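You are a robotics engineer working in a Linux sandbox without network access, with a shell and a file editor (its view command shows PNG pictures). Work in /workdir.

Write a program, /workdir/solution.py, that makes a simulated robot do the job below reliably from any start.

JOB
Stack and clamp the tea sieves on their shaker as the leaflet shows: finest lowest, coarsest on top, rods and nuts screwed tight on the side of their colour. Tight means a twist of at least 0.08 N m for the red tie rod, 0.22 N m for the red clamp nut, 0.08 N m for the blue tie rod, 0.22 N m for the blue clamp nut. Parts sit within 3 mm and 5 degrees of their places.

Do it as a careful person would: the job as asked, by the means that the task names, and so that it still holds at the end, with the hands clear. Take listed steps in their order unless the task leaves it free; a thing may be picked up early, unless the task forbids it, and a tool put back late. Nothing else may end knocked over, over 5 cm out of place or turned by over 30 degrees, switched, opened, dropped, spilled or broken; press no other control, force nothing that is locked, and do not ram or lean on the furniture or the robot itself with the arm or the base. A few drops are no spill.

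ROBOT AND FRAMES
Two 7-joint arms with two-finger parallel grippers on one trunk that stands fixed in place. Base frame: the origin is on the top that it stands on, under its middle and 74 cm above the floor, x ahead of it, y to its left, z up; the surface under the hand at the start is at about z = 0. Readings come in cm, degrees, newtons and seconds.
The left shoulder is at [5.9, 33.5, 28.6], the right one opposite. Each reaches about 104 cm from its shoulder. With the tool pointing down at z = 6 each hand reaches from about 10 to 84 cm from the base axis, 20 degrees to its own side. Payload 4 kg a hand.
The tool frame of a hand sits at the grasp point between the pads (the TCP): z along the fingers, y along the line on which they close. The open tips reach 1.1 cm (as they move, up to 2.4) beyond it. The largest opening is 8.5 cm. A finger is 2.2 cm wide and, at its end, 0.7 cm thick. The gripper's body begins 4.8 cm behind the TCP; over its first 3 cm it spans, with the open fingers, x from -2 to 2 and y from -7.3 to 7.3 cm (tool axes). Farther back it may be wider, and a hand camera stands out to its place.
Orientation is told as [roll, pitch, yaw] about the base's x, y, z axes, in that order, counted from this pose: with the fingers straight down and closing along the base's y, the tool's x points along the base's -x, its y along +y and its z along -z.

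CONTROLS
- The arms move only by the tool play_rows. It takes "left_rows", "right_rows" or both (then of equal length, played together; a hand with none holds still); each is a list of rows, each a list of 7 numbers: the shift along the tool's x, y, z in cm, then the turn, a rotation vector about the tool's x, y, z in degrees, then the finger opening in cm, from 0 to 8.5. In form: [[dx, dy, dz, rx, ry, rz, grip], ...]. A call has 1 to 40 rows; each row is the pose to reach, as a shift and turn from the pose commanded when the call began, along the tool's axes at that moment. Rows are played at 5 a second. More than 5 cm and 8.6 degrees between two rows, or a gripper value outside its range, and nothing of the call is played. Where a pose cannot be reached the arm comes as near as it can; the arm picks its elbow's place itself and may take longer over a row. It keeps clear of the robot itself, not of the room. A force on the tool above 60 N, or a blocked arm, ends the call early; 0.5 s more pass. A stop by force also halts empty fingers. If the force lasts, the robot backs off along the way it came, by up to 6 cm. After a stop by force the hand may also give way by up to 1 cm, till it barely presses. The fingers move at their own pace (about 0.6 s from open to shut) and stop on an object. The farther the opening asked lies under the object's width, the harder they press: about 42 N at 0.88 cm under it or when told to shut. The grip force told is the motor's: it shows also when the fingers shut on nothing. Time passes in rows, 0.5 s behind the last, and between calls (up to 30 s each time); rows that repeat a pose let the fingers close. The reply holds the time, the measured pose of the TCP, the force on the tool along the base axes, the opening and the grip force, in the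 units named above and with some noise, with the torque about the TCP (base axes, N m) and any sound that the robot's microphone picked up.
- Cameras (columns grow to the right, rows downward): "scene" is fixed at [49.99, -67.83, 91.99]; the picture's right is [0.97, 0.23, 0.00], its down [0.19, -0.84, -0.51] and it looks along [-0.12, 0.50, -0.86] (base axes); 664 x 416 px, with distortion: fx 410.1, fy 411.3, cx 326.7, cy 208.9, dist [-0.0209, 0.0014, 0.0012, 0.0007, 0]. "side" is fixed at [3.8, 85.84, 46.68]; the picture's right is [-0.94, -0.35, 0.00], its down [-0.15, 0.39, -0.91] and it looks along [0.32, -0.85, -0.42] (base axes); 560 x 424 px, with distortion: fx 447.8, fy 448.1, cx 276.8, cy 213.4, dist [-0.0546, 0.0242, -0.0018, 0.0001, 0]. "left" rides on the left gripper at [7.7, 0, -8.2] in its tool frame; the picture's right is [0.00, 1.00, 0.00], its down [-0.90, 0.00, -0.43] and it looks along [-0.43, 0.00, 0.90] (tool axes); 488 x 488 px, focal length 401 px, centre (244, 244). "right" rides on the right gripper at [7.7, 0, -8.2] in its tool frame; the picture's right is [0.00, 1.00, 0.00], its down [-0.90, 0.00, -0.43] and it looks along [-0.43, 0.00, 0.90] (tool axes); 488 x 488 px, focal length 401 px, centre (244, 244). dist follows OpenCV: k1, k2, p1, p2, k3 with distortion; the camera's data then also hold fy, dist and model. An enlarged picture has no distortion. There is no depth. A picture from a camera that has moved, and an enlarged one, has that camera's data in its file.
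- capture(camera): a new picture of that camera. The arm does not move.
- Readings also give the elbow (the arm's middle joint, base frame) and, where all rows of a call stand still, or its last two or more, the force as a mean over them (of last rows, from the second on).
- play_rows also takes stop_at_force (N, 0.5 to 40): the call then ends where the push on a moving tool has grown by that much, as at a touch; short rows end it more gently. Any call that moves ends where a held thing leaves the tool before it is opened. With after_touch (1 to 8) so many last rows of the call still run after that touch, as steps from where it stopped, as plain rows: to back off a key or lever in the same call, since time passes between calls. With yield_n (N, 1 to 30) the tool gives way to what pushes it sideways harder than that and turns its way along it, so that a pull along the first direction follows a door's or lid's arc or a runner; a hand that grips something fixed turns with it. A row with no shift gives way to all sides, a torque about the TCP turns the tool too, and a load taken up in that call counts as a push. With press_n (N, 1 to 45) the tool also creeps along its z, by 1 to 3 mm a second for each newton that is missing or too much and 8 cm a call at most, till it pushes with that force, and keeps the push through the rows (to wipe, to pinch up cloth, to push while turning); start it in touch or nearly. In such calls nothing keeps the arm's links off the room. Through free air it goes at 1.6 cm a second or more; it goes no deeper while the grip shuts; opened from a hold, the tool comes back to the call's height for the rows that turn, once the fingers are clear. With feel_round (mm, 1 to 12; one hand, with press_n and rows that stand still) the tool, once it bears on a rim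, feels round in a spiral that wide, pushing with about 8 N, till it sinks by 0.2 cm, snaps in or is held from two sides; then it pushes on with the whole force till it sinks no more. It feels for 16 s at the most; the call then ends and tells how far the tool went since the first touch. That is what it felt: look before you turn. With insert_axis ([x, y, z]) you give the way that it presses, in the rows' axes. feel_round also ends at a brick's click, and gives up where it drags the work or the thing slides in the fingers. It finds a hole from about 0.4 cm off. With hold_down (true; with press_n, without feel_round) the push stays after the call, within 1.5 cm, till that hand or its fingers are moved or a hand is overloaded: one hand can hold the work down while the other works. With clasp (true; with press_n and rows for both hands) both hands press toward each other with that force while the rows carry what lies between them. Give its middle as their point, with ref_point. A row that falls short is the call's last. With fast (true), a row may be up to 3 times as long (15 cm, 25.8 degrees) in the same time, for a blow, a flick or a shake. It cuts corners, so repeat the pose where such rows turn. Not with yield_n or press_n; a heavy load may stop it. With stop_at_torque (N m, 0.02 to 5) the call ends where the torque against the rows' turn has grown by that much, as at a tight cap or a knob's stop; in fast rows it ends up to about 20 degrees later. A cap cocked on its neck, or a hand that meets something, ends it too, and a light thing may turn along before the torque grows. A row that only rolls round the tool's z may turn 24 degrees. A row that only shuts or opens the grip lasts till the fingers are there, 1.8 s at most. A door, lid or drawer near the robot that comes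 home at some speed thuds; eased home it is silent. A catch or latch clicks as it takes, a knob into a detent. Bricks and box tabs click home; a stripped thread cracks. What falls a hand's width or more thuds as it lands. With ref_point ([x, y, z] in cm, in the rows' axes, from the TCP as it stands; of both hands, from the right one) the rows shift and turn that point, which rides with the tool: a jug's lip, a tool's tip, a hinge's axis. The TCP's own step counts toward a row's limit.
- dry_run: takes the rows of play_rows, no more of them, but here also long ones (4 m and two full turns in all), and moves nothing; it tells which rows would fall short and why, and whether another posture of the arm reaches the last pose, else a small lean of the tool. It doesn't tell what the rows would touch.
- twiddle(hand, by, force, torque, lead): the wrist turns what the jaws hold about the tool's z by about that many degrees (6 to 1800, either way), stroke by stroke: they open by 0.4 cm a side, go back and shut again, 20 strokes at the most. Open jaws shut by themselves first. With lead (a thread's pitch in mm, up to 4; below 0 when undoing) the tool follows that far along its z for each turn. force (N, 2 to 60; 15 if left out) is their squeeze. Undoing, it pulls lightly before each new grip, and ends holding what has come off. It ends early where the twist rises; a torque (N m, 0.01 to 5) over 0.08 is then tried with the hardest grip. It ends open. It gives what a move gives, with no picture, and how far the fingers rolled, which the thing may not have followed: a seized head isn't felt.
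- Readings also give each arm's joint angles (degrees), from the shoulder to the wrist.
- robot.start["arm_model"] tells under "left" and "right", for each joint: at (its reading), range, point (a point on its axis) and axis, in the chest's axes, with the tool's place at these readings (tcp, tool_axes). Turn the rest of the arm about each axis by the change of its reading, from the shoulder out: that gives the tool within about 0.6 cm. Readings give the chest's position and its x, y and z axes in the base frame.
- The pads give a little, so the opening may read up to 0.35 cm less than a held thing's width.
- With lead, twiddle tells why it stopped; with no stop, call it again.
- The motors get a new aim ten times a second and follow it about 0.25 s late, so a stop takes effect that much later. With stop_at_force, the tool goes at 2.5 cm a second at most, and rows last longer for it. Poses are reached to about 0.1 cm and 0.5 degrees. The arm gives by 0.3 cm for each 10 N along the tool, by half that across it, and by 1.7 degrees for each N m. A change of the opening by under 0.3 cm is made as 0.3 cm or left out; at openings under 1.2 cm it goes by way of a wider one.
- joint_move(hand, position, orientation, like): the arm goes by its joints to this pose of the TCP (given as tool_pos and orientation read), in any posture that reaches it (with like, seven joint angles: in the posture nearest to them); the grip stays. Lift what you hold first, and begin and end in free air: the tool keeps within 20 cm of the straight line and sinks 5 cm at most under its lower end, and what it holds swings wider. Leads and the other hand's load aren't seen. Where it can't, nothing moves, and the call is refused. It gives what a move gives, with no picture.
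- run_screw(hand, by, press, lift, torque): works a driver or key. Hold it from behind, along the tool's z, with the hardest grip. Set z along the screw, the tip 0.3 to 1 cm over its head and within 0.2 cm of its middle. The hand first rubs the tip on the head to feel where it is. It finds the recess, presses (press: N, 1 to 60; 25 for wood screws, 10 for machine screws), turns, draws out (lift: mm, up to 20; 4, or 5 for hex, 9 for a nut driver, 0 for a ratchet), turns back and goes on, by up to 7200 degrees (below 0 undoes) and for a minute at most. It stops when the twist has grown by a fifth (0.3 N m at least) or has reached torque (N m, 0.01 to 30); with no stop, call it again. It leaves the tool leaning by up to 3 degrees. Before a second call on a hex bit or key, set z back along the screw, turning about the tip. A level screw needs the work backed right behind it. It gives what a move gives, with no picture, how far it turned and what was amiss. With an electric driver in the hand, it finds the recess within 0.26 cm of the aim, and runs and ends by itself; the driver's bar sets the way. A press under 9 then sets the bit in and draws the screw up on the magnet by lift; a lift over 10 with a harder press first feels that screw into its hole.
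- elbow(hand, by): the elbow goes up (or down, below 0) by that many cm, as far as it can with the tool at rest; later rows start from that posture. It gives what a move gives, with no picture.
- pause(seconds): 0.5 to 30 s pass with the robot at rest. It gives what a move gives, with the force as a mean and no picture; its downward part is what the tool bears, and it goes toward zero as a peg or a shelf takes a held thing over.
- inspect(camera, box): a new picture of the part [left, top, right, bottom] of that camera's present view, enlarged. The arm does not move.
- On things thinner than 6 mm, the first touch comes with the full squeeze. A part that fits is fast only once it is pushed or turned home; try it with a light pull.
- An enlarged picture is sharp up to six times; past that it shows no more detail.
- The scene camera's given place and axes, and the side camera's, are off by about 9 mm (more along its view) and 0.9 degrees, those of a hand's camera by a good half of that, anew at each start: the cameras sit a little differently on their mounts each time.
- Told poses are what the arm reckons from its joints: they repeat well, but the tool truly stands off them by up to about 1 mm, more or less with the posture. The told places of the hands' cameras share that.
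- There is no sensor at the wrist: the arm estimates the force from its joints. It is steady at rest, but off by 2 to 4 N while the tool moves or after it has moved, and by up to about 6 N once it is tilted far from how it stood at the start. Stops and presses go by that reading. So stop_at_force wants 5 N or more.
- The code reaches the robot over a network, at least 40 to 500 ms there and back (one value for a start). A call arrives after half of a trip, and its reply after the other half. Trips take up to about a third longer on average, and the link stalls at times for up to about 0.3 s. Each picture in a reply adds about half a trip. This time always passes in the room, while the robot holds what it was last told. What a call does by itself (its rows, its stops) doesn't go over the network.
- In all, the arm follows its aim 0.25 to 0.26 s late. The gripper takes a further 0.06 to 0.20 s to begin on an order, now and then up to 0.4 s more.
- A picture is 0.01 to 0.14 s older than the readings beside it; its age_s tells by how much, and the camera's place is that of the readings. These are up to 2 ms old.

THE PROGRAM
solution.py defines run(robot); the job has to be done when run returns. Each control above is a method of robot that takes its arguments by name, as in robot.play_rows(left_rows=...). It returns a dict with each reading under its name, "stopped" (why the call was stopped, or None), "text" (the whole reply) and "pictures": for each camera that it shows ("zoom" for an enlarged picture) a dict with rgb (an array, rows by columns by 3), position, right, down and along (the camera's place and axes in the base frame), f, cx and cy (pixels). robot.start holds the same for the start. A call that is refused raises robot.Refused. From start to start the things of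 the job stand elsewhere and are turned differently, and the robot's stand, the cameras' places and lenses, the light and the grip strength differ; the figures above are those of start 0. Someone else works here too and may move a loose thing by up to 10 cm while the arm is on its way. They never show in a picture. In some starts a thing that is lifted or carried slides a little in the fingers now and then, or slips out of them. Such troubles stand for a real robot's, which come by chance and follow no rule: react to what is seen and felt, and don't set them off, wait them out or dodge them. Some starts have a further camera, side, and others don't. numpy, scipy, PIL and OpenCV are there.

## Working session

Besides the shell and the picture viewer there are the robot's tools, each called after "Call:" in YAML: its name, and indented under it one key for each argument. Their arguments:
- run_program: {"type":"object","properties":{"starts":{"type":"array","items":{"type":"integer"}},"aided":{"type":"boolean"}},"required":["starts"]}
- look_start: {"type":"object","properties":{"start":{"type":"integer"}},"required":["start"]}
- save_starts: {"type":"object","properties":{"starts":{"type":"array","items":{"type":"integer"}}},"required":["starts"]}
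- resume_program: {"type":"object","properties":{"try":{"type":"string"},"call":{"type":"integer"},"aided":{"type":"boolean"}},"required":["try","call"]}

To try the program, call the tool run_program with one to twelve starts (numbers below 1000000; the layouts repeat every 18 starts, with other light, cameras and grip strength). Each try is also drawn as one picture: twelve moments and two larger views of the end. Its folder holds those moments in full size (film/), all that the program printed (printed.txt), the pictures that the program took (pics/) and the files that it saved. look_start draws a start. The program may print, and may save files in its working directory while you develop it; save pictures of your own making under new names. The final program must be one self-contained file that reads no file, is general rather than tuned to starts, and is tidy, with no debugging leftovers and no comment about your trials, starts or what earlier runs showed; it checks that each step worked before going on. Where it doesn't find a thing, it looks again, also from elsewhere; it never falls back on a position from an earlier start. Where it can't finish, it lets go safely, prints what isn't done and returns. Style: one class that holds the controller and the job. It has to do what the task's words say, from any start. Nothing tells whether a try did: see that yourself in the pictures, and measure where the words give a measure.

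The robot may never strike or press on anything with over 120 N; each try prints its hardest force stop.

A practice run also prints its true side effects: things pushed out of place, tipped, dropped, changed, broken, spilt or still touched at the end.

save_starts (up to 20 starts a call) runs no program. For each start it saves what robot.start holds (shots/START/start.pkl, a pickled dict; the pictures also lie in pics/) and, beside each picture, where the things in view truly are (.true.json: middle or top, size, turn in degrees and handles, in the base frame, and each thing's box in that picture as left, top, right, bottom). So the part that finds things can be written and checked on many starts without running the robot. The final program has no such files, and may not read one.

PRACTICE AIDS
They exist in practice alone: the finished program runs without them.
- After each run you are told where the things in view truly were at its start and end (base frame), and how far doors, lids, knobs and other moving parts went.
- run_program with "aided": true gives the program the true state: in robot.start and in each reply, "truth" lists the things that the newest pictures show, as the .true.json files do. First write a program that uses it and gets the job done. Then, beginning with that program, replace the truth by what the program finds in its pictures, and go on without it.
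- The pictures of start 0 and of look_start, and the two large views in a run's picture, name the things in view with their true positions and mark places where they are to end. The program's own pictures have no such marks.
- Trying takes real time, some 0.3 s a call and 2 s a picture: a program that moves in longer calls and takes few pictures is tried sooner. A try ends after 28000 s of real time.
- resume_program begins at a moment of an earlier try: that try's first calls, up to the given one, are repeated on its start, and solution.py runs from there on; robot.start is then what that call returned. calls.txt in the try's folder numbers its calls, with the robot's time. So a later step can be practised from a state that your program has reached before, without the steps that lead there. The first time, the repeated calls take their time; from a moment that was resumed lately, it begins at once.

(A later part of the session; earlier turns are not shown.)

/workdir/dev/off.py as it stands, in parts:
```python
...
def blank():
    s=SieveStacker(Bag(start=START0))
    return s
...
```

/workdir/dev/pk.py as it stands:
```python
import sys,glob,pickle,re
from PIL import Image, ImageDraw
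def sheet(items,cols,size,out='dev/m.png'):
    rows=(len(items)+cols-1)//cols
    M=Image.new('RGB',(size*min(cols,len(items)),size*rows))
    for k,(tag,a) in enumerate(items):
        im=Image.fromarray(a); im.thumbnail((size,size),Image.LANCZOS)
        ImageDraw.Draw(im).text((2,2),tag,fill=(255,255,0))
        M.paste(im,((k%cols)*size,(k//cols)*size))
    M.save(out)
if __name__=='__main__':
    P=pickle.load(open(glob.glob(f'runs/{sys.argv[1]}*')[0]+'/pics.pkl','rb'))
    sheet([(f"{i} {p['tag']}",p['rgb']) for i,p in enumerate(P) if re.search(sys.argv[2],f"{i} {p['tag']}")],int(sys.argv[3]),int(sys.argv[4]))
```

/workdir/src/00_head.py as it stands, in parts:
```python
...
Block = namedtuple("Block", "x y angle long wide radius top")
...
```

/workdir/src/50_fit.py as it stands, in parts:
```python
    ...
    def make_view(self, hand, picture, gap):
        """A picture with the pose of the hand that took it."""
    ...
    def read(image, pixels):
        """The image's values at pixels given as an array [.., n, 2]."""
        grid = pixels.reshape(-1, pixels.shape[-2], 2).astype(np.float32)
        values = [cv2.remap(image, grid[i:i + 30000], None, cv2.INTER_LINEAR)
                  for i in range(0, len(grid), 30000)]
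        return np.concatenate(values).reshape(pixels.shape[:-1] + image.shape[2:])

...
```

```bash
cd /workdir && cat src/70_look.py src/80_job.py
```

```text
    # ------------------------------------------------------------------ looking

    def look(self, hand, point=None, half=None):
        """A picture from a hand at rest: the whole view, or so many cm round a point, enlarged."""
        self.call("pause", seconds=0.5)
        pos, rot = self.pose(hand)
        if point is None:
            picture = self.call("capture", camera=hand)["pictures"][hand]
        else:
            whole = self.make_view(hand, self.robot.start["pictures"][hand], 0.0)
            whole.tool_pos, whole.tool_rot = pos, rot
            self.mounted(whole, self.mount[hand])
            side = len(whole.rgb)
            depth = max((point - whole.eye) @ whole.axes[:, 2], 1.0)
            reach = int(np.clip(whole.lens[0, 0] * half / depth, side / 11, side / 2))
            middle = np.clip(self.project(whole, point), reach, side - reach).astype(int)
            box = np.r_[middle - reach, middle + reach].tolist()
            picture = self.call("inspect", camera=hand, box=box)["pictures"]["zoom"]
        view = self.make_view(hand, picture, self.gap(hand))
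        self.bias[hand] = self.bias[hand] + view.tool_pos - pos
        return view

    def look_at(self, hand, kind, pose, margin):
        """A picture that a part at this pose fills, but for a margin."""
        if kind in ("rod", "bar"):
            return self.look(hand)
        size = KINDS[kind]
        return self.look(hand, pose.pos + size.height / 2 * pose.rot[:, 2], 1.1 * size.radius + margin)

    def survey(self):
        """Pictures of the whole table from above, each time from somewhat different places."""
        views = []
        turn, farther = ((0, 0), (20, 9), (-20, -5))[self.surveys % 3]
        self.surveys += 1
        for hand in sorted(HANDS, key=self.parked.get):
            self.grip[hand] = WIDE_OPEN
            for azimuth, radius in ((-65, 24), (-22, 34), (25, 34), (70, 26)):
                self.travel(hand, *self.from_polar(hand, radius + farther, (azimuth + turn) * OUTWARD[hand],
                                                   45.5, 0, 0, -20, 0))
                views.append(self.look(hand))
        return views

    def calibrate(self, hand, middle, angle):
        """Measures how a camera sits on its hand, and the shaker, from views of the colour marks."""
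        azimuth = self.azimuth(hand, middle)
        views = []
        for spread in (110, 70, 130):
            for roll, height, along in ((-1, 30, 4), (-1, 17, 0), (0, 17, 0), (1, 17, 0), (1, 30, -4),
                                        (0, 30, 0)):
                for tilt in range(0, 45, 3):
                    lean = self.turn(tilt * self.toward(azimuth - 90))
                    pos = middle + lean @ ((height - PLATE_Z) * UP + along * self.toward(angle))
                    rot = lean @ self.frame(azimuth + roll * spread)
                    if self.stretch(hand, pos, rot) < 68:
                        break
                self.travel(hand, pos, rot)
                views.append(self.look(hand))
            solved = self.solve_mount(views, middle, angle, self.mount[hand])
            if solved.marks > 7 and solved.spread < 0.04:
                self.mount[hand], self.plate[hand] = solved.mount, (solved.middle, solved.angle)
                return
        raise RuntimeError(f"the {hand} camera cannot make out the shaker's colour marks")

    def measure(self, view, kind, pose, grounds, span):
        """The pose of a part that lies near a given one: level on one of these heights, or leaning."""
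        spin = 4 if kind == "bar" else 0.01
        free = self.fit(view, kind, [(pose.pos, pose.rot)], span, (3, 3, 1, 8, 8, spin))
        if free.share < 0.55 and kind not in ("rod", "bar"):
            leans = [self.turn(tilt * self.toward(angle)) for tilt in (20, 42) for angle in range(0, 360, 45)]
            guesses = [(np.r_[pose.pos[:2], grounds[0] + KINDS[kind].radius * np.hypot(*rot[:2, 2])], rot)
                       for rot in leans]
            leaning = self.fit(view, kind, guesses, span + 0.6, (3, 3, 1, 12, 12, spin), keep=5)
            free = max(free, leaning, key=lambda found: found.share)
        height = min(grounds, key=lambda ground: abs(ground - free.pos[2]))
        upright = self.turn(-self.lean_of(free.rot[:, 2])) @ free.rot
        level = self.fit(view, kind, [(np.r_[free.pos[:2], height], upright)], 0.6,
                         (3, 3, .06, .3, .3, spin))
        return level if level.share > 0.85 * free.share - 0.02 else free

    def locate(self, hand, part, span):
        """Measures a loose part closely; tells whether it is still there."""
        seen = part.seen
        view = self.look_at(hand, part.kind, seen, span + 0.5)
        grounds = [seen.ground] + [seen.ground + COLLAR] * (part.kind == "washer")
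        found = self.measure(view, part.kind, seen, grounds, span)
        if found.share < 0.3:
            return False
        seen.pos, seen.rot = found.pos, found.rot
        return True

    def measure_load(self):
        """Measures how the load sits in the fingers; it can slide along the pads and turn on them."""
        part, upright = self.load, self.frame(0.0)
        view = self.look_at(part.hand, part.kind, self.load_pose(), 0.9)
        view.tool_pos, view.tool_rot = np.zeros(3), upright
        self.mounted(view, self.mount[part.hand])
        pos, rot = upright @ part.held.pos, upright @ part.held.rot
        spin = 1 if part.kind == "bar" else 0.01
        found = self.fit(view, part.kind, [(pos, rot)], 0.3, (.5, .3, .2, 1, 3, spin))
        if found.share < max(0.5, 0.85 * part.held.share):
            waist = pos + KINDS[part.kind].waist * rot[:, 2]
            swings = [self.turn((0, pitch, 0)) for pitch in (0, -4, 4, -9, 9, -16, 16, -28, 28)]
            guesses = [(waist + swing @ (pos - waist) - drop * UP, swing @ rot)
                       for swing in swings for drop in (0, 0.6)]
            slid = self.fit(view, part.kind, guesses, 1.2, (1, .3, 1, 1, 8, spin), keep=5)
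            found = max(found, slid, key=lambda pose: pose.share)
        if found.share > 0.25:
            part.held = Bag(pos=found.pos @ upright, rot=upright.T @ found.rot, share=found.share)
        return found.share > 0.25

    def load_pose(self):
        pos, rot = self.pose(self.load.hand)
        return Bag(pos=pos + rot @ self.load.held.pos, rot=rot @ self.load.held.rot)

    def measure_tip(self, hand, side, pos, rot):
        """A rod's tip as seen from straight above, by a hand that is about to come down at pos."""
        tip = np.r_[self.axis(hand, side)[:2], TIP_Z]
        over = np.r_[(tip - rot @ EYE)[:2], pos[2]]
        if not self.reaches(hand, over, rot):
            return tip
        self.travel(hand, over, rot)
        found = self.fit(self.look(hand, tip, 1.2), "tip", [(tip, LEVEL)], 0.3, (1, 1, .1, .01, .01, .01))
        return found.pos if found.share > 0.4 and self.apart(found.pos, tip) < 0.35 else tip

    # ------------------------------------------------------------------ handling parts

    def search(self, part, near=None):
        """Looks for a part: first round a place, if one is given, and then all over the table."""
        if near is not None:
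            hand = min(HANDS, key=lambda hand: abs(self.apart(near, self.shoulder[hand]) - 40))
            radius = np.clip(self.apart(near, self.shoulder[hand]), 22, 52)
            self.grip[hand] = WIDE_OPEN
            for roll in (0, 100, -100):
                self.travel(hand, *self.from_polar(hand, radius, self.azimuth(hand, near), 34, roll, 0, 0, 0))
                self.take_stock([self.look(hand)])
                if part.seen:
                    return
        for _ in range(3):
            self.learn_table(self.survey())
            if part.seen:
                return
        raise LookupError(f"the {part.name} is nowhere to be seen")

    def approach(self, part):
        """Brings a hand over a part, wherever that lies by now; gives the plan for taking it."""
        last_place = None
        for _ in range(10):
            if not part.seen:
                self.search(part, last_place)
            last_place = part.seen.pos
            plan = self.plan_grasp(part)
            hand, (pos, rot) = plan.hand, self.grasp_pose(part, plan.heading, plan.pitch)
            self.grip[hand] = WIDE_OPEN
            self.travel(hand, self.stations(part, pos, rot)[3], rot)
            self.take_stock([self.look(hand)])
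            if not part.seen or self.apart(part.seen.pos, last_place) > 3:
                continue
            if not self.locate(hand, part, 0.8):
                self.forget(part.seen.pos)
                continue
            return self.plan_grasp(part)
        raise LookupError(f"the {part.name} cannot be made out")

    def forget(self, place):
        """Drops the sightings at a place."""
        self.things = [thing for thing in self.things if self.apart(thing.pos, place) > 1.5]
        self.assign()

    def neighbour_in_the_way(self, part, plan):
        """The loose part, if any, that leans on this one or leaves the fingers no room."""
        bulk = self.bulk(part.kind, part.seen)
        others = [(self.beside(other.seen.pos, bulk).min() - KINDS[other.kind].radius, other)
                  for other in self.loose() if other.seen and other is not part]
        for distance, other in sorted(others, key=lambda pair: pair[0]):
            smaller = KINDS[other.kind].radius < KINDS[part.kind].radius
            if (smaller and distance < -0.15) or (plan.gap < -0.15 and distance < 2.5):
                return other
        return None

    def pick_up(self, part, make_room=True):
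        """Takes a part and lifts it clear; first moves aside what would be in the way."""
        size = KINDS[part.kind]
        for _ in range(6):
            plan = self.approach(part)
            neighbour = self.neighbour_in_the_way(part, plan) if make_room else None
            if neighbour:
                self.pick_up(neighbour, make_room=False)
                self.set_aside()
                continue
            hand, (pos, rot) = plan.hand, self.grasp_pose(part, plan.heading, plan.pitch)
            self.grip[hand] = size.opening
            stations = self.stations(part, pos, rot)
            self.travel(hand, stations[3], rot)
            self.go(hand, [(stations[2], rot)], 2.0)
            if self.locate(hand, part, 0.5) and self.grasp(part, plan):
                return
        raise RuntimeError(f"the fingers find no hold on the {part.name}")

    def grasp(self, part, plan):
        """Comes down round a part that has just been measured, grips and lifts; tells if it holds."""
        hand, size = plan.hand, KINDS[part.kind]
        pos, rot = self.grasp_pose(part, plan.heading, plan.pitch)
        _, off, clear, far = self.stations(part, pos, rot)
        self.go(hand, [(clear, rot)])
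        stopped = self.follow(hand, [(off, rot), (pos, rot)], 0.4, stop_at_force=8)
        if stopped and self.pose(hand)[0][2] > pos[2] + 0.25:
            self.follow(hand, [(pos, rot)], 0.2, stop_at_force=8)
        if np.linalg.norm(self.pose(hand)[0] - pos) < 0.35:
            self.set_grip(hand, size.squeeze)
            if self.holds(hand, part.kind):
                here, axes = self.pose(hand)
                seen = part.seen
                part.held = Bag(pos=(seen.pos - here) @ axes * (1, 0, 1), rot=axes.T @ seen.rot, share=0.0)
                part.hand, part.seen, part.failed_grasps, self.load = hand, None, [], part
                self.forget(seen.pos)
                self.shift(hand, off - pos, 0.4)
                self.shift(hand, clear - off, 1.5)
                return True
            self.set_grip(hand, size.opening)
        part.failed_grasps.append((hand, rot))
        self.go(hand, [(clear, rot), (far, rot)], 1.5)
        return False

    def release(self):
        """Lets go of the load and draws the hand back until it is clear of it."""
        part, pose = self.load, self.load_pose()
        self.load = None
        self.set_grip(part.hand, KINDS[part.kind].opening)
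        self.withdraw(part.hand, part)
        return pose

    def withdraw(self, hand, part):
        pos, rot = self.pose(hand)
        self.go(hand, [(place, rot) for place in self.stations(part, pos, rot)[1:3]], 1.5)

    def lower(self, height, force):
        """Lowers the load until it bears or is a little under a height; gives how far over that it is."""
        self.shift(self.load.hand, (height - 0.45 - self.load_pose().pos[2]) * UP, 0.2, stop_at_force=force)
        return self.load_pose().pos[2] - height

    def set_aside(self):
        """Stands the load on a free place of the table, from where it can be taken squarely."""
        part = self.load
        self.measure_load()
        for place in self.free_places(part)[:400:4]:
            azimuth = self.azimuth(part.hand, place)
            target = Bag(pos=place, rot=self.turn(azimuth * UP))
            headings = azimuth + np.arange(0.0, 360.0, 180.0 if part.kind == "bar" else 20.0)
            heading = self.plan_release(Bag(pos=place + 0.5 * UP, rot=target.rot), headings, 6)
            if heading is not None:
                pos, rot = self.carrying_pose(target, heading)
                self.travel(part.hand, pos + 3 * UP, rot)
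                self.measure_load()
                pos, rot = self.carrying_pose(target, heading)
                self.go(part.hand, [(pos + 1.2 * UP, rot)], 1.0)
                self.lower(0.0, 7)
                pose = self.release()
                self.things.append(Bag(kind=part.kind, colour=part.colour, score=1.0, ground=0.0,
                                       pos=pose.pos * (1, 1, 0), rot=target.rot))
                part.seen = self.things[-1]
                return
        raise LookupError(f"there is no room to put the {part.name} down")

    def line_up(self, target, heading):
        """Corrects the hand until the load, as it really sits in the fingers, is at a target pose."""
        hand = self.load.hand
        for _ in range(4):
            pose, (pos, rot) = self.load_pose(), self.carrying_pose(target, heading)
            here, axes = self.pose(hand)
            askew = self.turn_vector(rot @ axes.T) * (1, 1, 3 if self.load.kind == "bar" else 0.5)
            if np.linalg.norm(askew) > 1.0:
                self.go(hand, [(pos, rot)], 1.5)
            elif self.apart(pose.pos, target.pos) > 0.04 or abs(pos[2] - here[2]) > 0.3:
                self.go(hand, [(here + target.pos - pose.pos, axes)], 1.5)
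            else:
                return
            self.call("pause", seconds=0.5)

    def seat_heading(self, seat):
        """The heading at which the load can go down on its seat as it is held now, or None."""
        part = self.load
        turns = {"sieve": BETWEEN_RODS, "lid": BETWEEN_RODS, "bar": (0, 180)}.get(part.kind, range(0, 360, 15))
        top = part.entry if part.kind == "rod" else TIP_Z
        if self.tilt(-part.held.rot) > 28:
            return None
        return self.plan_release(seat, self.plate[part.hand][1] + np.array(turns), top + 2.5 - part.rest)

    def put_on(self):
        """Brings the load onto its seat and lets go; tells False if it has to be taken anew first."""
        part, hand = self.load, self.load.hand
        seat = self.seat(hand, part)
        heading = self.seat_heading(seat)
        if heading is None:
            return False

        def over(height):
            return Bag(pos=np.r_[seat.pos[:2], height], rot=seat.rot)

        high = over((part.entry if part.kind == "rod" else TIP_Z) + 2.0)
        if part.entry == TIP_Z and part.side:
            seat.pos[:2] = high.pos[:2] = self.measure_tip(hand, part.side, *self.carrying_pose(high, heading))[:2]
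        self.travel(hand, *self.carrying_pose(high, heading))
        for attempt in range(4):
            for height in (part.entry + 1.5, part.entry + 0.6):
                if not self.measure_load() or self.seat_heading(seat) is None:
                    return False
                self.line_up(over(self.load_pose().pos[2]), heading)
                self.line_up(over(height), heading)
            left = self.lower(part.rest, 6)
            if left > 0.2:
                left = self.lower(part.rest, 8)
            if left > 0.2 and attempt:
                axis = (-UP @ self.pose(hand)[1]).tolist()
                self.play(hand, [self.pose(hand)] * 10, press_n=10, feel_round=3, insert_axis=axis)
                left = self.lower(part.rest, 6)
            if abs(left) > 0.2 and self.measure_load():
                left = self.load_pose().pos[2] - part.rest
            if left < 0.25:
                self.release()
                return True
            self.shift(hand, (part.entry + 1.5 - self.load_pose().pos[2]) * UP, 0.5)
        return False

    def seated(self, hand, part):
        """Whether a picture shows a part on its seat; None if it does not show the part at all."""
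        seat = self.seat(hand, part)
        seat.pos[2] -= part.turned / 360 * PITCH / 10
        view = self.look_at(hand, part.kind, seat, 1.2)
        found = self.measure(view, part.kind, seat, [seat.pos[2]], 0.6)
        if found.share < 0.35:
            return None
        return (self.apart(found.pos, seat.pos) < 0.3 and abs(found.pos[2] - seat.pos[2]) < 0.35
                and self.tilt(found.rot) < 5)

    def screw(self, part, turn):
        """Turns a rod or nut on by up to so many degrees; it is tight once it resists at once."""
        hand = min(HANDS, key=lambda hand: abs(self.apart(part.seen.pos, self.shoulder[hand]) - 36))
        size, thread = KINDS[part.kind], THREADS[part.kind]
        rot = self.frame(self.azimuth(hand, part.seen.pos))

        def grip_place():
            sunk = min(part.turned, thread.turn + 300) / 360 * PITCH / 10
            return self.seat(hand, part).pos + (size.tcp - sunk) * UP

        self.grip[hand] = size.opening
        self.travel(hand, self.stations(part, grip_place(), rot)[2], rot)
        self.go(hand, [(grip_place(), rot)], 0.5, stop_at_force=12)
        end, part.tight, resisted = part.turned + turn, False, False
        for _ in range(12):
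            reply = self.call("twiddle", hand=hand, by=float(np.clip(end - part.turned, 90, 1800)),
                              force=15, torque=thread.twist, lead=PITCH)
            part.turned += reply["fingers rolled"]
            resists = "torque asked" in (reply["stopped"] or "")
            part.tight, resisted = resists and resisted and reply["fingers rolled"] < 25, resists
            if part.tight or (part.turned > end - 10 and not resists):
                break
            self.go(hand, self.unwinding(hand, grip_place()))
        self.set_grip(hand, size.opening)
        self.withdraw(hand, part)
        return hand

    def unwinding(self, hand, pos):
        """Poses that set a hand upright at a place and roll its wrist back to the middle."""
        heading, _ = self.heading_and_lean(self.pose(hand)[1])
        rolled = -OUTWARD[hand] * self.state[hand + "_joint angles"][6]
        return [(pos, self.frame(heading - share * rolled)) for share in (0, 0.5, 1)]

    # ------------------------------------------------------------------ the job

    def prepare(self):
        """Looks the table over, finds the shaker and calibrates both hand cameras on it."""
        for hand in HANDS:
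            radius, azimuth, _, *rest = self.polar(hand, *self.pose(hand))
            self.go(hand, [self.from_polar(hand, min(radius, 36), azimuth, 42, *rest)])
        for _ in range(3):
            views = self.survey()
            middle, angle = self.find_shaker(views)
            if middle is not None:
                break
        else:
            raise LookupError("the shaker is nowhere to be seen")
        for hand in sorted(HANDS, key=self.parked.get):
            self.calibrate(hand, middle, angle)
            middle, angle = self.plate[hand]
        self.shaker = Block(*middle[:2], angle, *SHAKER_SIZE, 0, PLATE_Z)
        self.learn_table([self.mounted(view, self.mount[view.hand]) for view in views])

    def install(self, part):
        """Fetches a part and puts it on its seat, starting over after any setback."""
        for _ in range(10):
            try:
                self.pick_up(part)
                if not self.put_on():
                    self.set_aside()
                    continue
                if self.seated(part.hand, part) is not False:
                    part.placed, part.seen = True, self.seat(part.hand, part)
                    return
                raise RuntimeError(f"the {part.name} does not sit on its seat")
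            except RuntimeError as setback:
                print("Setback:", setback)
                self.recover(part)
        raise LookupError(f"the {part.name} does not go on")

    def recover(self, part):
        if self.load:
            self.set_aside()
        elif not part.seen:
            self.search(part, self.pose(part.hand)[0])

    def clamp(self, nuts):
        """Tightens the nuts by turns, a little at a time, so that the bar comes down level."""
        for _ in range(12):
            before = [nut.turned for nut in nuts]
            for nut in nuts:
                self.screw(nut, 130)
            if all(nut.tight and nut.turned < turned + 40 for nut, turned in zip(nuts, before)):
                return
        raise LookupError("the nuts do not get tight")

    def assemble(self):
        self.prepare()
        for part in self.parts:
            self.install(part)
            if part.kind == "rod":
                self.screw(part, THREADS["rod"].turn + 900)
                if not part.tight:
                    raise LookupError(f"the {part.name} does not get tight")
            elif part.kind == "nut":
                self.screw(part, THREADS["nut"].turn - 100)
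        self.clamp([part for part in self.parts if part.kind == "nut"])

    def run(self):
        try:
            self.assemble()
        except (RuntimeError, LookupError) as trouble:
            print("Stopped:", trouble)
        for hand in HANDS:
            self.park(hand)
        undone = [part.name + (" (not tight)" if part.placed else "")
                  for part in self.parts if not (part.placed and part.tight)]
        print("Not done: " + ", ".join(undone) if undone else "The sieves are stacked and clamped.")


def run(robot):
    SieveStacker(robot).run()
```

```bash
cd /workdir && cat dev/tail.py dev/off.py dev/ed.py dev/build.sh; tail -40 runs/013_start8/log.txt | cut -c1-260
```

```text
import sys, pickle, time, traceback, zlib
np.set_printoptions(suppress=True, linewidth=250, precision=2, legacy="1.25" if np.__version__ >= "2" else False)
def brief(x, s):
    if isinstance(x, Bag):
        d = vars(x)
        if 'name' in d: return d['name']
        if 'rgb' in d: return 'view#%s' % d.get('n')
        if 'pos' in d and 'rot' in d: return '<%s lean%s%s>' % (d['pos'], s.lean_of(d['rot'][:, 2])[:2].round(1), ' sh%.2f' % d['share'] if 'share' in d else '')
        return '<' + ' '.join('%s=%s' % (k, brief(v, s)) for k, v in d.items()) + '>'
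    if isinstance(x, np.ndarray) and x.shape == (3, 3):
        h, l = s.heading_and_lean(x); return 'h%.0f t%.1f' % (h, np.linalg.norm(l))
    if isinstance(x, (float, np.floating)): return '%.2f' % x
    if isinstance(x, (list, tuple)): return '(' + ','.join(brief(v, s) for v in x[:4]) + ')'
    return str(x)
class Dev(SieveStacker):
    depth = 0; npic = 0; ncall = 0
    def log(s, *a): print('%6.0f' % s.state['clock'], ' ' * s.depth + ' '.join(map(str, a)))
    def call(s, control, **k):
        s.ncall += 1
        try:
            r = super().call(control, **k)
        except RuntimeError as e:
            s.log('!!', s.ncall, control, e, s.state['stopped'], [(s.state[h + '_tool_pos'], s.gap(h)) for h in HANDS if not s.parked[h]], s.state.get('sound')); raise
        h = k.get('hand') or next((h for h in HANDS if h + '_rows' in k), None)
        extra = {a: b for a, b in r.items() if not a.startswith(('left', 'right', 'chest')) and a not in ('text', 'clock', 'pictures', 'truth', 'stopped')}
        if h and (r['stopped'] or extra or 'press_n' in k):
            s.log('*', s.ncall, control, h, s.pose(h)[0], 'F', r[h + '_wrist_force'], 'gap', s.gap(h), 'q7', r[h + '_joint angles'][6], (r['stopped'] or '').replace('the force on the tool changed by as much as was asked', 'ASKED')[:45 if 'as was asked' in (r['stopped'] or '') else 300], extra or '')
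        if r.get('pictures'): s.pic = list(r['pictures'].values())[0]
        return r
    def look(s, hand, *a, **k):
        v = super().look(hand, *a, **k); v.n = s.npic; s.npic += 1
        f = sys._getframe(1); names = []
        while f: names.append(f.f_code.co_name); f = f.f_back
        tag = next(n for n in names if n not in ('look_at', 'traced'))
        p = dict(s.pic, hand=hand, gap=v.gap, tag=tag, mount=s.mount[hand], plate=dict(s.plate), held=s.load and vars(s.load.held), call=s.ncall)
        p['rgb'] = cv2.imencode('.png', np.asarray(p['rgb']))[1]
        with open('views.pkl', 'ab') as o: pickle.dump(p, o)
        return v
    def take_stock(s, views):
        old = {p.name: p.seen.pos for p in s.loose() if p.seen}
        super().take_stock(views)
        s.log('stock', [v.n for v in views], ' '.join('%s:%s' % (p.name.replace(' ', '_'), '%s%.2f' % (p.seen.pos.round(1), p.seen.score) if p.seen else None) for i, p in enumerate(s.loose())
              if i == 0 or not p.seen or p.name not in old or s.apart(old[p.name], p.seen.pos) > 1))
    def measure_load(s):
        r = super().measure_load(); h = s.load.held
        s.log('held view#%d' % (s.npic - 1), r, h.pos, (np.degrees(h.rot[:2, 2])).round(1), 'sh%.2f' % h.share, 'gap', s.gap(s.load.hand), 'bias', s.bias[s.load.hand]); return r
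    def line_up(s, target, heading):
        n = s.ncall; e0 = s.load_pose().pos - target.pos; super().line_up(target, heading); s.aim = target.pos
        s.log('line_up', e0, '->', s.load_pose().pos - target.pos, 'tilt %.1f' % s.tilt(s.load_pose().rot), 'moves', (s.ncall - n) // 2)
    def lower(s, *a):
        r = super().lower(*a); s.log('lower', a, '%.2f' % r, 'off', (s.load_pose().pos - getattr(s, 'aim', 0))[:2], 'gap', s.gap(s.load.hand)); return r
    def install(s, part):
        with open('state_%d.pkl' % s.ncall, 'wb') as o: pickle.dump({k: v for k, v in vars(s).items() if k not in ('robot', 'pic', 'sections', 'state', 'shaker', 'board', 'pegs')} | dict(blocks=[tuple(b) if b else None for b in [s.shaker, s.board] + s.pegs]), o)
        s.log('=====', part.name, 'call', s.ncall); super().install(part)
def _trace(name):
    inner = getattr(Dev, name)
    def traced(s, *a, **k):
        try: r = inner(s, *a, **k)
        except Exception as e:
            s.log(name, *[brief(x, s) for x in a], 'RAISED', e); raise
        s.log(name, *[brief(x, s) for x in a], '->', brief(r, s)); return r
    setattr(Dev, name, traced)
for _n in TRACED:
    if hasattr(Dev, _n): _trace(_n)
def run(robot):
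    real = sys.stdout; sys.stdout = open('log.txt', 'w', buffering=1)
    s = Dev(robot)
    try: s.run()
    except Exception: traceback.print_exc(file=sys.stdout)
    s.log('end; calls', s.ncall, 'pictures', s.npic)
import glob,pickle,sys,time
sys.path.insert(0,'dev')
from pk import sheet
exec(''.join(open(f).read() for f in sorted(glob.glob('src/*.py'))))
np.set_printoptions(suppress=True,linewidth=200,precision=2)
START0=pickle.load(open('shots/0/start.pkl','rb'))
def blank():
    s=SieveStacker(Bag(start=START0))
    return s
def calibrated(run,verbose=False):
    s=blank(); A=pickle.load(open(run+'/pics.pkl','rb'))
    for h in HANDS:
        P=[p for p in A if p['tag']=='cal' and p['hand']==h]; t=time.time()
        r=s.solve_mount([s.make_view(h,p,8.5) for p in P],np.r_[P[0]['shaker'][0],5],P[0]['shaker'][1],np.zeros(6)); s.mount[h]=r.mount; s.plate[h]=(r.middle,r.angle); s.shaker=Block(*r.middle[:2],r.angle,10.2,7.4,0,5)
        if verbose: print(run[-7:],h[0],r.mount,r.middle,'%.2f %.1f %.3f'%(r.angle,r.marks,r.spread),'%.1fs'%(time.time()-t))
    return s,A
def overlay(s,v,kind,f,up=1):
    im=cv2.resize(np.clip(v.rgb,0,255).astype(np.uint8),None,fx=up,fy=up,interpolation=cv2.INTER_CUBIC)
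    e=s.outline(v,kind,f.pos,f.rot)
    if len(e[0]):
        px,n=s.draw(v,e,f.pos,f.rot)
        for p in (px+.5)*up-.5: cv2.circle(im,(int(p[0]*16),int(p[1]*16)),20,(0,255,255),-1,cv2.LINE_AA,4)
    return im
import glob
def rep(a,b,n=1):
    hits=[f for f in sorted(glob.glob('/workdir/src/*.py')) if a in open(f).read()]
    c=sum(open(f).read().count(a) for f in hits)
    assert c==n,(c,a)
    for f in hits:
        t=open(f).read(); open(f,'w').write(t.replace(a,b))
def meth(name,new):
    import re
    for f in sorted(glob.glob('/workdir/src/*.py')):
        t=open(f).read(); m=re.search(r'(    @staticmethod\n)?    def '+name+r'\(.*?(?=\n    (?:def |@static|# ---)|\n\ndef |\Z)',t,re.S)
        if m:
            open(f,'w').write(t[:m.start()]+new.lstrip('\n')+t[m.end():] if new else t[:m.start()-1]+t[m.end():]); return
    assert 0,name
#!/bin/bash
cd /workdir
cat src/*.py > solution.py
if [ "$1" != final ]; then
echo "TRACED='solve_mount plan_grasp measure grasp measure_tip seated screw set_aside search recover put_on turn_over stand_up'.split()" >> solution.py
cat dev/tail.py $1 >> solution.py; fi
python3 -c "exec(open('solution.py').read())"
    91 solve_mount (view#8,view#9,view#10,view#11) [ 29.07 -20.55   5.  ] 88.00 [0. 0. 0. 0. 0. 0.] -> <mount=[ 0.28  0.03  0.27 -0.1  -0.06  0.07] middle=[ 29.47 -20.12   5.  ] angle=89.62 marks=11.00 spread=0.01>
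   138 solve_mount (view#14,view#15,view#16,view#17) [ 29.47 -20.12   5.  ] 89.62 [0. 0. 0. 0. 0. 0.] -> <mount=[-0.25 -0.5  -0.42 -0.09  0.27 -0.2 ] middle=[ 29.54 -19.98   5.  ] angle=90.03 marks=12.00 spread=0.01>
   138 stock [0, 1, 2, 3, 4, 5, 6, 7] red_tie_rod:[ 38.4 -48.    1. ]0.69 blue_tie_rod:[ 39.1 -53.7   1. ]0.80 receiver_pan:[44.7  5.1  0. ]0.74 purple_sieve:[16.9 13.9 -0. ]0.73 blue_sieve:[12.8 -2.1 -0. ]0.55 green_sieve:[29.  14.5 -0. ]0.70 yellow_sieve:[32
   138 ===== red tie rod call 66
   138 plan_grasp red tie rod -> <hand=right heading=315.00 pitch=0 cost=0.15 gap=2.21>
   167 stock [20] red_tie_rod:[ 38.5 -47.8   0.9]0.78
   170 measure view#21 rod <[ 38.51 -47.79   0.91] lean[0.  0.1]> (1.00) 0.80 -> <[ 38.53 -47.8    0.99] lean[0.  0.1] sh0.86>
   170 plan_grasp red tie rod -> <hand=right heading=315.00 pitch=0 cost=0.15 gap=2.20>
   175 measure view#22 rod <[ 38.53 -47.8    0.99] lean[0.  0.1]> (1.00) 0.50 -> <[ 38.52 -47.8    0.99] lean[-0.   0.1] sh0.85>
   186 grasp red tie rod <hand=right heading=315.00 pitch=0 cost=0.15 gap=2.20> -> True
   188 !! 83 play_rows the red tie rod has left the fingers stopped in row 6 (right hand): the held thing left the tool; the commanded pose is now the measured one [([36.2, -37.31, 23.04], 0.68)] None
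   188 put_on RAISED the red tie rod has left the fingers
Setback: the red tie rod has left the fingers
   192 stock [23] red_tie_rod:None orange_sieve:None
   199 stock [24] red_tie_rod:None orange_sieve:None
   209 stock [25] red_tie_rod:None orange_sieve:[ 15.1 -23.5   0. ]0.25
   264 stock [26, 27, 28, 29, 30, 31, 32, 33] red_tie_rod:None
   326 stock [34, 35, 36, 37, 38, 39, 40, 41] red_tie_rod:None
   385 stock [42, 43, 44, 45, 46, 47, 48, 49] red_tie_rod:None
   385 search red tie rod [ 36.17 -37.4   22.91] RAISED the red tie rod is nowhere to be seen
   385 recover red tie rod RAISED the red tie rod is nowhere to be seen
Stopped: the red tie rod is nowhere to be seen
Not done: red tie rod, blue tie rod, receiver pan, purple sieve, blue sieve, green sieve, yellow sieve, orange sieve, red sieve, lid, clamp bar, buffer of the red rod, buffer of the blue rod, washer of the red rod, washer of the blue rod, nut of the red rod, n
   399 end; calls 169 pictures 50
```

```bash
cd /workdir && cat > dev/lv.py <<'EOF'
exec(open('/workdir/dev/off.py').read())
def loadviews(run):
    out=[]
    with open(run+'/views.pkl','rb') as f:
        while True:
            try: out.append(pickle.load(f))
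            except EOFError: break
    return out
def getview(s,P,n):
    p=dict(P[n]); p['rgb']=cv2.imdecode(p['rgb'],1); s.mount[p['hand']]=p['mount']; s.plate.update(p['plate'])
    v=s.make_view(p['hand'],p,p['gap']); v.n=n; return v
def loadstate(run,call):
    s=blank(); d=pickle.load(open('%s/state_%d.pkl'%(run,call),'rb')); b=[Block(*x) if x else None for x in d.pop('blocks')]
    vars(s).update(d); s.shaker,s.board,s.pegs=b[0],b[1],b[2:]; return s
if __name__=='__main__' and len(sys.argv)>2 and sys.argv[0].endswith('lv.py'):
    P=loadviews(sys.argv[1]); ns=[int(a) for a in sys.argv[2:]]
    sheet([(str(n)+' '+P[n]['tag'],cv2.imdecode(P[n]['rgb'],1)) for n in ns],min(len(ns),3),488 if len(ns)<7 else 400)
EOF
cat dev/pk.py; python3 dev/lv.py runs/013_start0 38 39 40; grep -n "=====\|lower\|put_on\|measure_tip\|Setback\|twiddle" runs/013_start4/log.txt | cut -c1-200
```

```text
import sys,glob,pickle,re
from PIL import Image, ImageDraw
def sheet(items,cols,size,out='dev/m.png'):
    rows=(len(items)+cols-1)//cols
    M=Image.new('RGB',(size*min(cols,len(items)),size*rows))
    for k,(tag,a) in enumerate(items):
        im=Image.fromarray(a); im.thumbnail((size,size),Image.LANCZOS)
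        ImageDraw.Draw(im).text((2,2),tag,fill=(255,255,0))
        M.paste(im,((k%cols)*size,(k//cols)*size))
    M.save(out)
if __name__=='__main__':
    P=pickle.load(open(glob.glob(f'runs/{sys.argv[1]}*')[0]+'/pics.pkl','rb'))
    sheet([(f"{i} {p['tag']}",p['rgb']) for i,p in enumerate(P) if re.search(sys.argv[2],f"{i} {p['tag']}")],int(sys.argv[3]),int(sys.argv[4]))
4:   144 ===== red tie rod call 67
18:   228 lower (5.8, 6) -0.13 off [-0.06 -0.02] gap 1.59
19:   231 put_on -> True
22:   319 * 122 twiddle left [34.51  2.01 19.76] F [0.0, 1.4, 0.3] gap 2.52 q7 174.9  {'fingers rolled': 940.0, 'strokes': 6}
23:   385 * 124 twiddle left [34.48  2.05 19.49] F [-0.8, 2.0, 1.2] gap 2.52 q7 173.7  {'fingers rolled': 890.0, 'strokes': 6}
24:   421 * 126 twiddle left [34.49  2.05 19.29] F [0.8, 1.7, -0.1] gap 2.52 q7 124.3 the twist at the wrist rose to the torque asked for {'fingers rolled': 322.0, 'strokes': 4}
25:   464 * 128 twiddle left [34.45  1.99 19.4 ] F [-0.4, 0.7, 1.8] gap 2.52 q7 76.0 the twist at the wrist rose to the torque asked for {'fingers rolled': 203.0, 'strokes': 5}
26:   480 * 130 twiddle left [34.5   1.98 19.24] F [0.5, 1.0, 0.8] gap 2.52 q7 33.1 the twist at the wrist rose to the torque asked for {'fingers rolled': 16.0, 'strokes': 2}
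28:   484 ===== blue tie rod call 132
46:   565 lower (5.8, 6) -0.16 off [-0.01  0.04] gap 1.59
47:   569 put_on -> True
50:   638 * 192 twiddle right [ 34.53 -12.08  19.77] F [1.5, -2.4, -0.5] gap 2.52 q7 -158.5  {'fingers rolled': 950.0, 'strokes': 6}
51:   704 * 194 twiddle right [ 34.61 -12.09  19.53] F [1.1, -0.9, 0.3] gap 2.52 q7 -160.4  {'fingers rolled': 880.0, 'strokes': 6}
52:   739 * 196 twiddle right [ 34.59 -12.03  19.39] F [2.2, -1.4, -1.2] gap 2.52 q7 -110.7 the twist at the wrist rose to the torque asked for {'fingers rolled': 302.0, 'strokes': 4}
53:   819 * 198 twiddle right [ 34.54 -12.04  19.43] F [-0.3, -2.0, 0.1] gap 2.52 q7 -31.1 the twist at the wrist rose to the torque asked for {'fingers rolled': 531.0, 'strokes': 9}
54:   853 * 200 twiddle right [ 34.5  -12.06  19.28] F [0.0, -1.4, 0.5] gap 2.52 q7 -4.8 the twist at the wrist rose to the torque asked for {'fingers rolled': 221.0, 'strokes': 4}
55:   868 * 202 twiddle right [ 34.6  -12.07  19.23] F [0.0, -0.6, -0.6] gap 2.52 q7 -4.3 the twist at the wrist rose to the torque asked for {'fingers rolled': 42.0, 'strokes': 2}
56:   883 * 204 twiddle right [ 34.44 -12.04  19.26] F [-0.5, -1.2, 0.0] gap 2.52 q7 -18.8 the twist at the wrist rose to the torque asked for {'fingers rolled': 16.0, 'strokes': 2}
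58:   886 ===== receiver pan call 206
72:   948 lower (5.0, 6) 0.04 off [-0.02 -0.02] gap 7.44
73:   951 put_on -> True
76:   952 ===== purple sieve call 245
110:  1060 lower (6.9, 6) 0.03 off [ 0.   -0.03] gap 7.58
111:  1063 put_on -> True
114:  1064 ===== blue sieve call 319
140:  1180 lower (8.8, 6) 0.04 off [ 0.03 -0.  ] gap 7.58
141:  1183 put_on -> True
144:  1184 ===== green sieve call 391
158:  1248 lower (10.7, 6) 0.02 off [-0.03  0.02] gap 7.58
159:  1251 put_on -> True
162:  1252 ===== yellow sieve call 431
176:  1328 lower (12.6, 6) 0.04 off [-0.    0.01] gap 7.51
177:  1331 put_on -> True
180:  1332 ===== orange sieve call 478
194:  1404 lower (14.5, 6) 0.02 off [-0.03  0.04] gap 7.55
195:  1407 put_on -> True
198:  1409 ===== red sieve call 529
212:  1504 lower (16.4, 6) 0.02 off [ 0.11 -0.02] gap 7.58
213:  1508 put_on -> True
216:  1509 ===== lid call 589
230:  1572 lower (18.3, 6) -0.01 off [ 0.01 -0.06] gap 1.78
231:  1575 put_on -> True
234:  1576 ===== clamp bar call 630
248:  1639 lower (0.0, 7) 0.15 off [ 5.52 20.01] gap 3.33
263:  1729 lower (19.3, 6) -0.10 off [-0.  0.] gap 3.59
264:  1732 put_on -> True
267:  1733 ===== buffer of the red rod call 716
274:  1775 measure_tip right 1 [34.87  2.17 28.06] h45 t13.2 -> [34.62  1.93 23.3 ]
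281:  1821 lower (20.5, 6) -0.24 off [-0.02  0.09] gap 2.11
283:  1826 put_on -> True
286:  1827 ===== buffer of the blue rod call 779
293:  1859 measure_tip right -1 [ 34.59 -12.08  27.96] h45 t0.4 -> [ 34.58 -12.11  23.3 ]
300:  1904 lower (20.5, 6) -0.19 off [ 0.07 -0.02] gap 2.11
301:  1908 put_on -> True
304:  1910 ===== washer of the red rod call 838
311:  1960 measure_tip left 1 [34.56  1.95 27.38] h-45 t0.2 -> [34.49  2.04 23.3 ]
319:  1994 lower (21.7, 6) -0.06 off [ 0.09 -0.01] gap 2.59
320:  1997 put_on -> True
323:  1998 ===== washer of the blue rod call 889
330:  2027 measure_tip left -1 [ 34.52 -12.04  27.33] h-60 t0.0 -> [ 34.51 -11.97  23.3 ]
337:  2047 lower (21.7, 6) -0.09 off [ 0.11 -0.08] gap 2.59
338:  2051 put_on -> True
341:  2052 ===== nut of the red rod call 926
348:  2080 measure_tip left 1 [34.5   2.05 27.96] h-45 t0.5 -> [34.5   2.02 23.3 ]
356:  2117 lower (22.8, 6) 0.07 off [ 0.04 -0.01] gap 3.4
357:  2120 put_on -> True
360:  2192 * 982 twiddle left [34.49  1.99 25.14] F [0.1, 2.4, 1.8] gap 5.11 q7 175.0  {'fingers rolled': 940.0, 'strokes': 6}
361:  2261 * 984 twiddle left [34.5   2.05 24.78] F [1.6, 2.9, 0.4] gap 5.07 q7 175.1  {'fingers rolled': 890.0, 'strokes': 6}
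362:  2274 * 986 twiddle left [34.48  2.04 24.72] F [2.3, 2.7, 0.4] gap 5.0 q7 106.3  {'fingers rolled': 90.0, 'strokes': 2}
364:  2277 ===== nut of the blue rod call 988
373:  2363 measure_tip right -1 [ 34.62 -12.04  27.88] h30 t0.0 -> [ 34.56 -12.09  23.3 ]
381:  2378 lower (22.8, 6) 0.11 off [0.05 0.05] gap 3.4
382:  2381 put_on -> True
385:  2450 * 1049 twiddle right [ 34.61 -12.    25.18] F [0.2, -1.6, 0.1] gap 5.07 q7 -151.0  {'fingers rolled': 870.0, 'strokes': 6}
386:  2518 * 1051 twiddle right [ 34.63 -12.1   24.91] F [-0.4, -2.5, 0.8] gap 5.03 q7 -157.9  {'fingers rolled': 880.0, 'strokes': 6}
387:  2532 * 1053 twiddle right [ 34.59 -12.07  24.66] F [-0.2, -1.1, -1.3] gap 5.03 q7 -150.8  {'fingers rolled': 150.0, 'strokes': 2}
389:  2562 * 1059 twiddle left [34.44  2.01 24.73] F [1.1, 3.5, 1.7] gap 5.03 q7 99.9  {'fingers rolled': 130.0, 'strokes': 2}
391:  2591 * 1065 twiddle right [ 34.56 -12.06  24.7 ] F [0.1, -0.9, 0.7] gap 5.07 q7 -127.4  {'fingers rolled': 130.0, 'strokes': 2}
393:  2621 * 1071 twiddle left [34.51  2.03 24.65] F [0.3, 3.0, 1.2] gap 5.07 q7 94.2  {'fingers rolled': 130.0, 'strokes': 2}
395:  2650 * 1077 twiddle right [ 34.55 -12.13  24.64] F [0.8, -2.9, -0.4] gap 4.88 q7 -125.7  {'fingers rolled': 130.0, 'strokes': 2}
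397:  2689 * 1083 twiddle left [34.53  2.09 24.61] F [1.0, 3.3, 1.5] gap 4.88 q7 103.7 the twist at the wrist rose to the torque asked for {'fingers rolled': 110.0, 'strokes': 3}
398:  2705 * 1085 twiddle left [34.5   2.04 24.56] F [0.2, 2.5, 0.3] gap 5.0 q7 22.9 the twist at the wrist rose to the torque asked for {'fingers rolled': 2.0, 'strokes': 2}
400:  2736 * 1091 twiddle right [ 34.58 -12.05  24.71] F [0.2, 0.0, -0.3] gap 5.11 q7 -125.7  {'fingers rolled': 130.0, 'strokes': 2}
402:  2769 * 1097 twiddle left [34.48  2.07 24.61] F [0.6, 3.4, 1.2] gap 5.07 q7 45.6 the twist at the wrist rose to the torque asked for {'fingers rolled': 11.0, 'strokes': 2}
403:  2784 * 1099 twiddle left [34.52  2.04 24.62] F [-0.3, 2.9, 0.5] gap 5.03 q7 18.4 the twist at the wrist rose to the torque asked for {'fingers rolled': 2.0, 'strokes': 2}
405:  2817 * 1105 twiddle right [ 34.6  -12.06  24.61] F [-0.6, -0.4, 0.4] gap 4.96 q7 -3.1 the twist at the wrist rose to the torque asked for {'fingers rolled': 2.0, 'strokes': 2}
406:  2832 * 1107 twiddle right [ 34.57 -12.06  24.57] F [-1.2, -0.7, -0.3] gap 4.96 q7 -34.8 the twist at the wrist rose to the torque asked for {'fingers rolled': 29.0, 'strokes': 2}
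407:  2846 * 1109 twiddle right [ 34.58 -12.06  24.56] F [1.7, 0.0, 1.4] gap 4.88 q7 -7.7 the twist at the wrist rose to the torque asked for {'fingers rolled': 1.0, 'strokes': 2}
```

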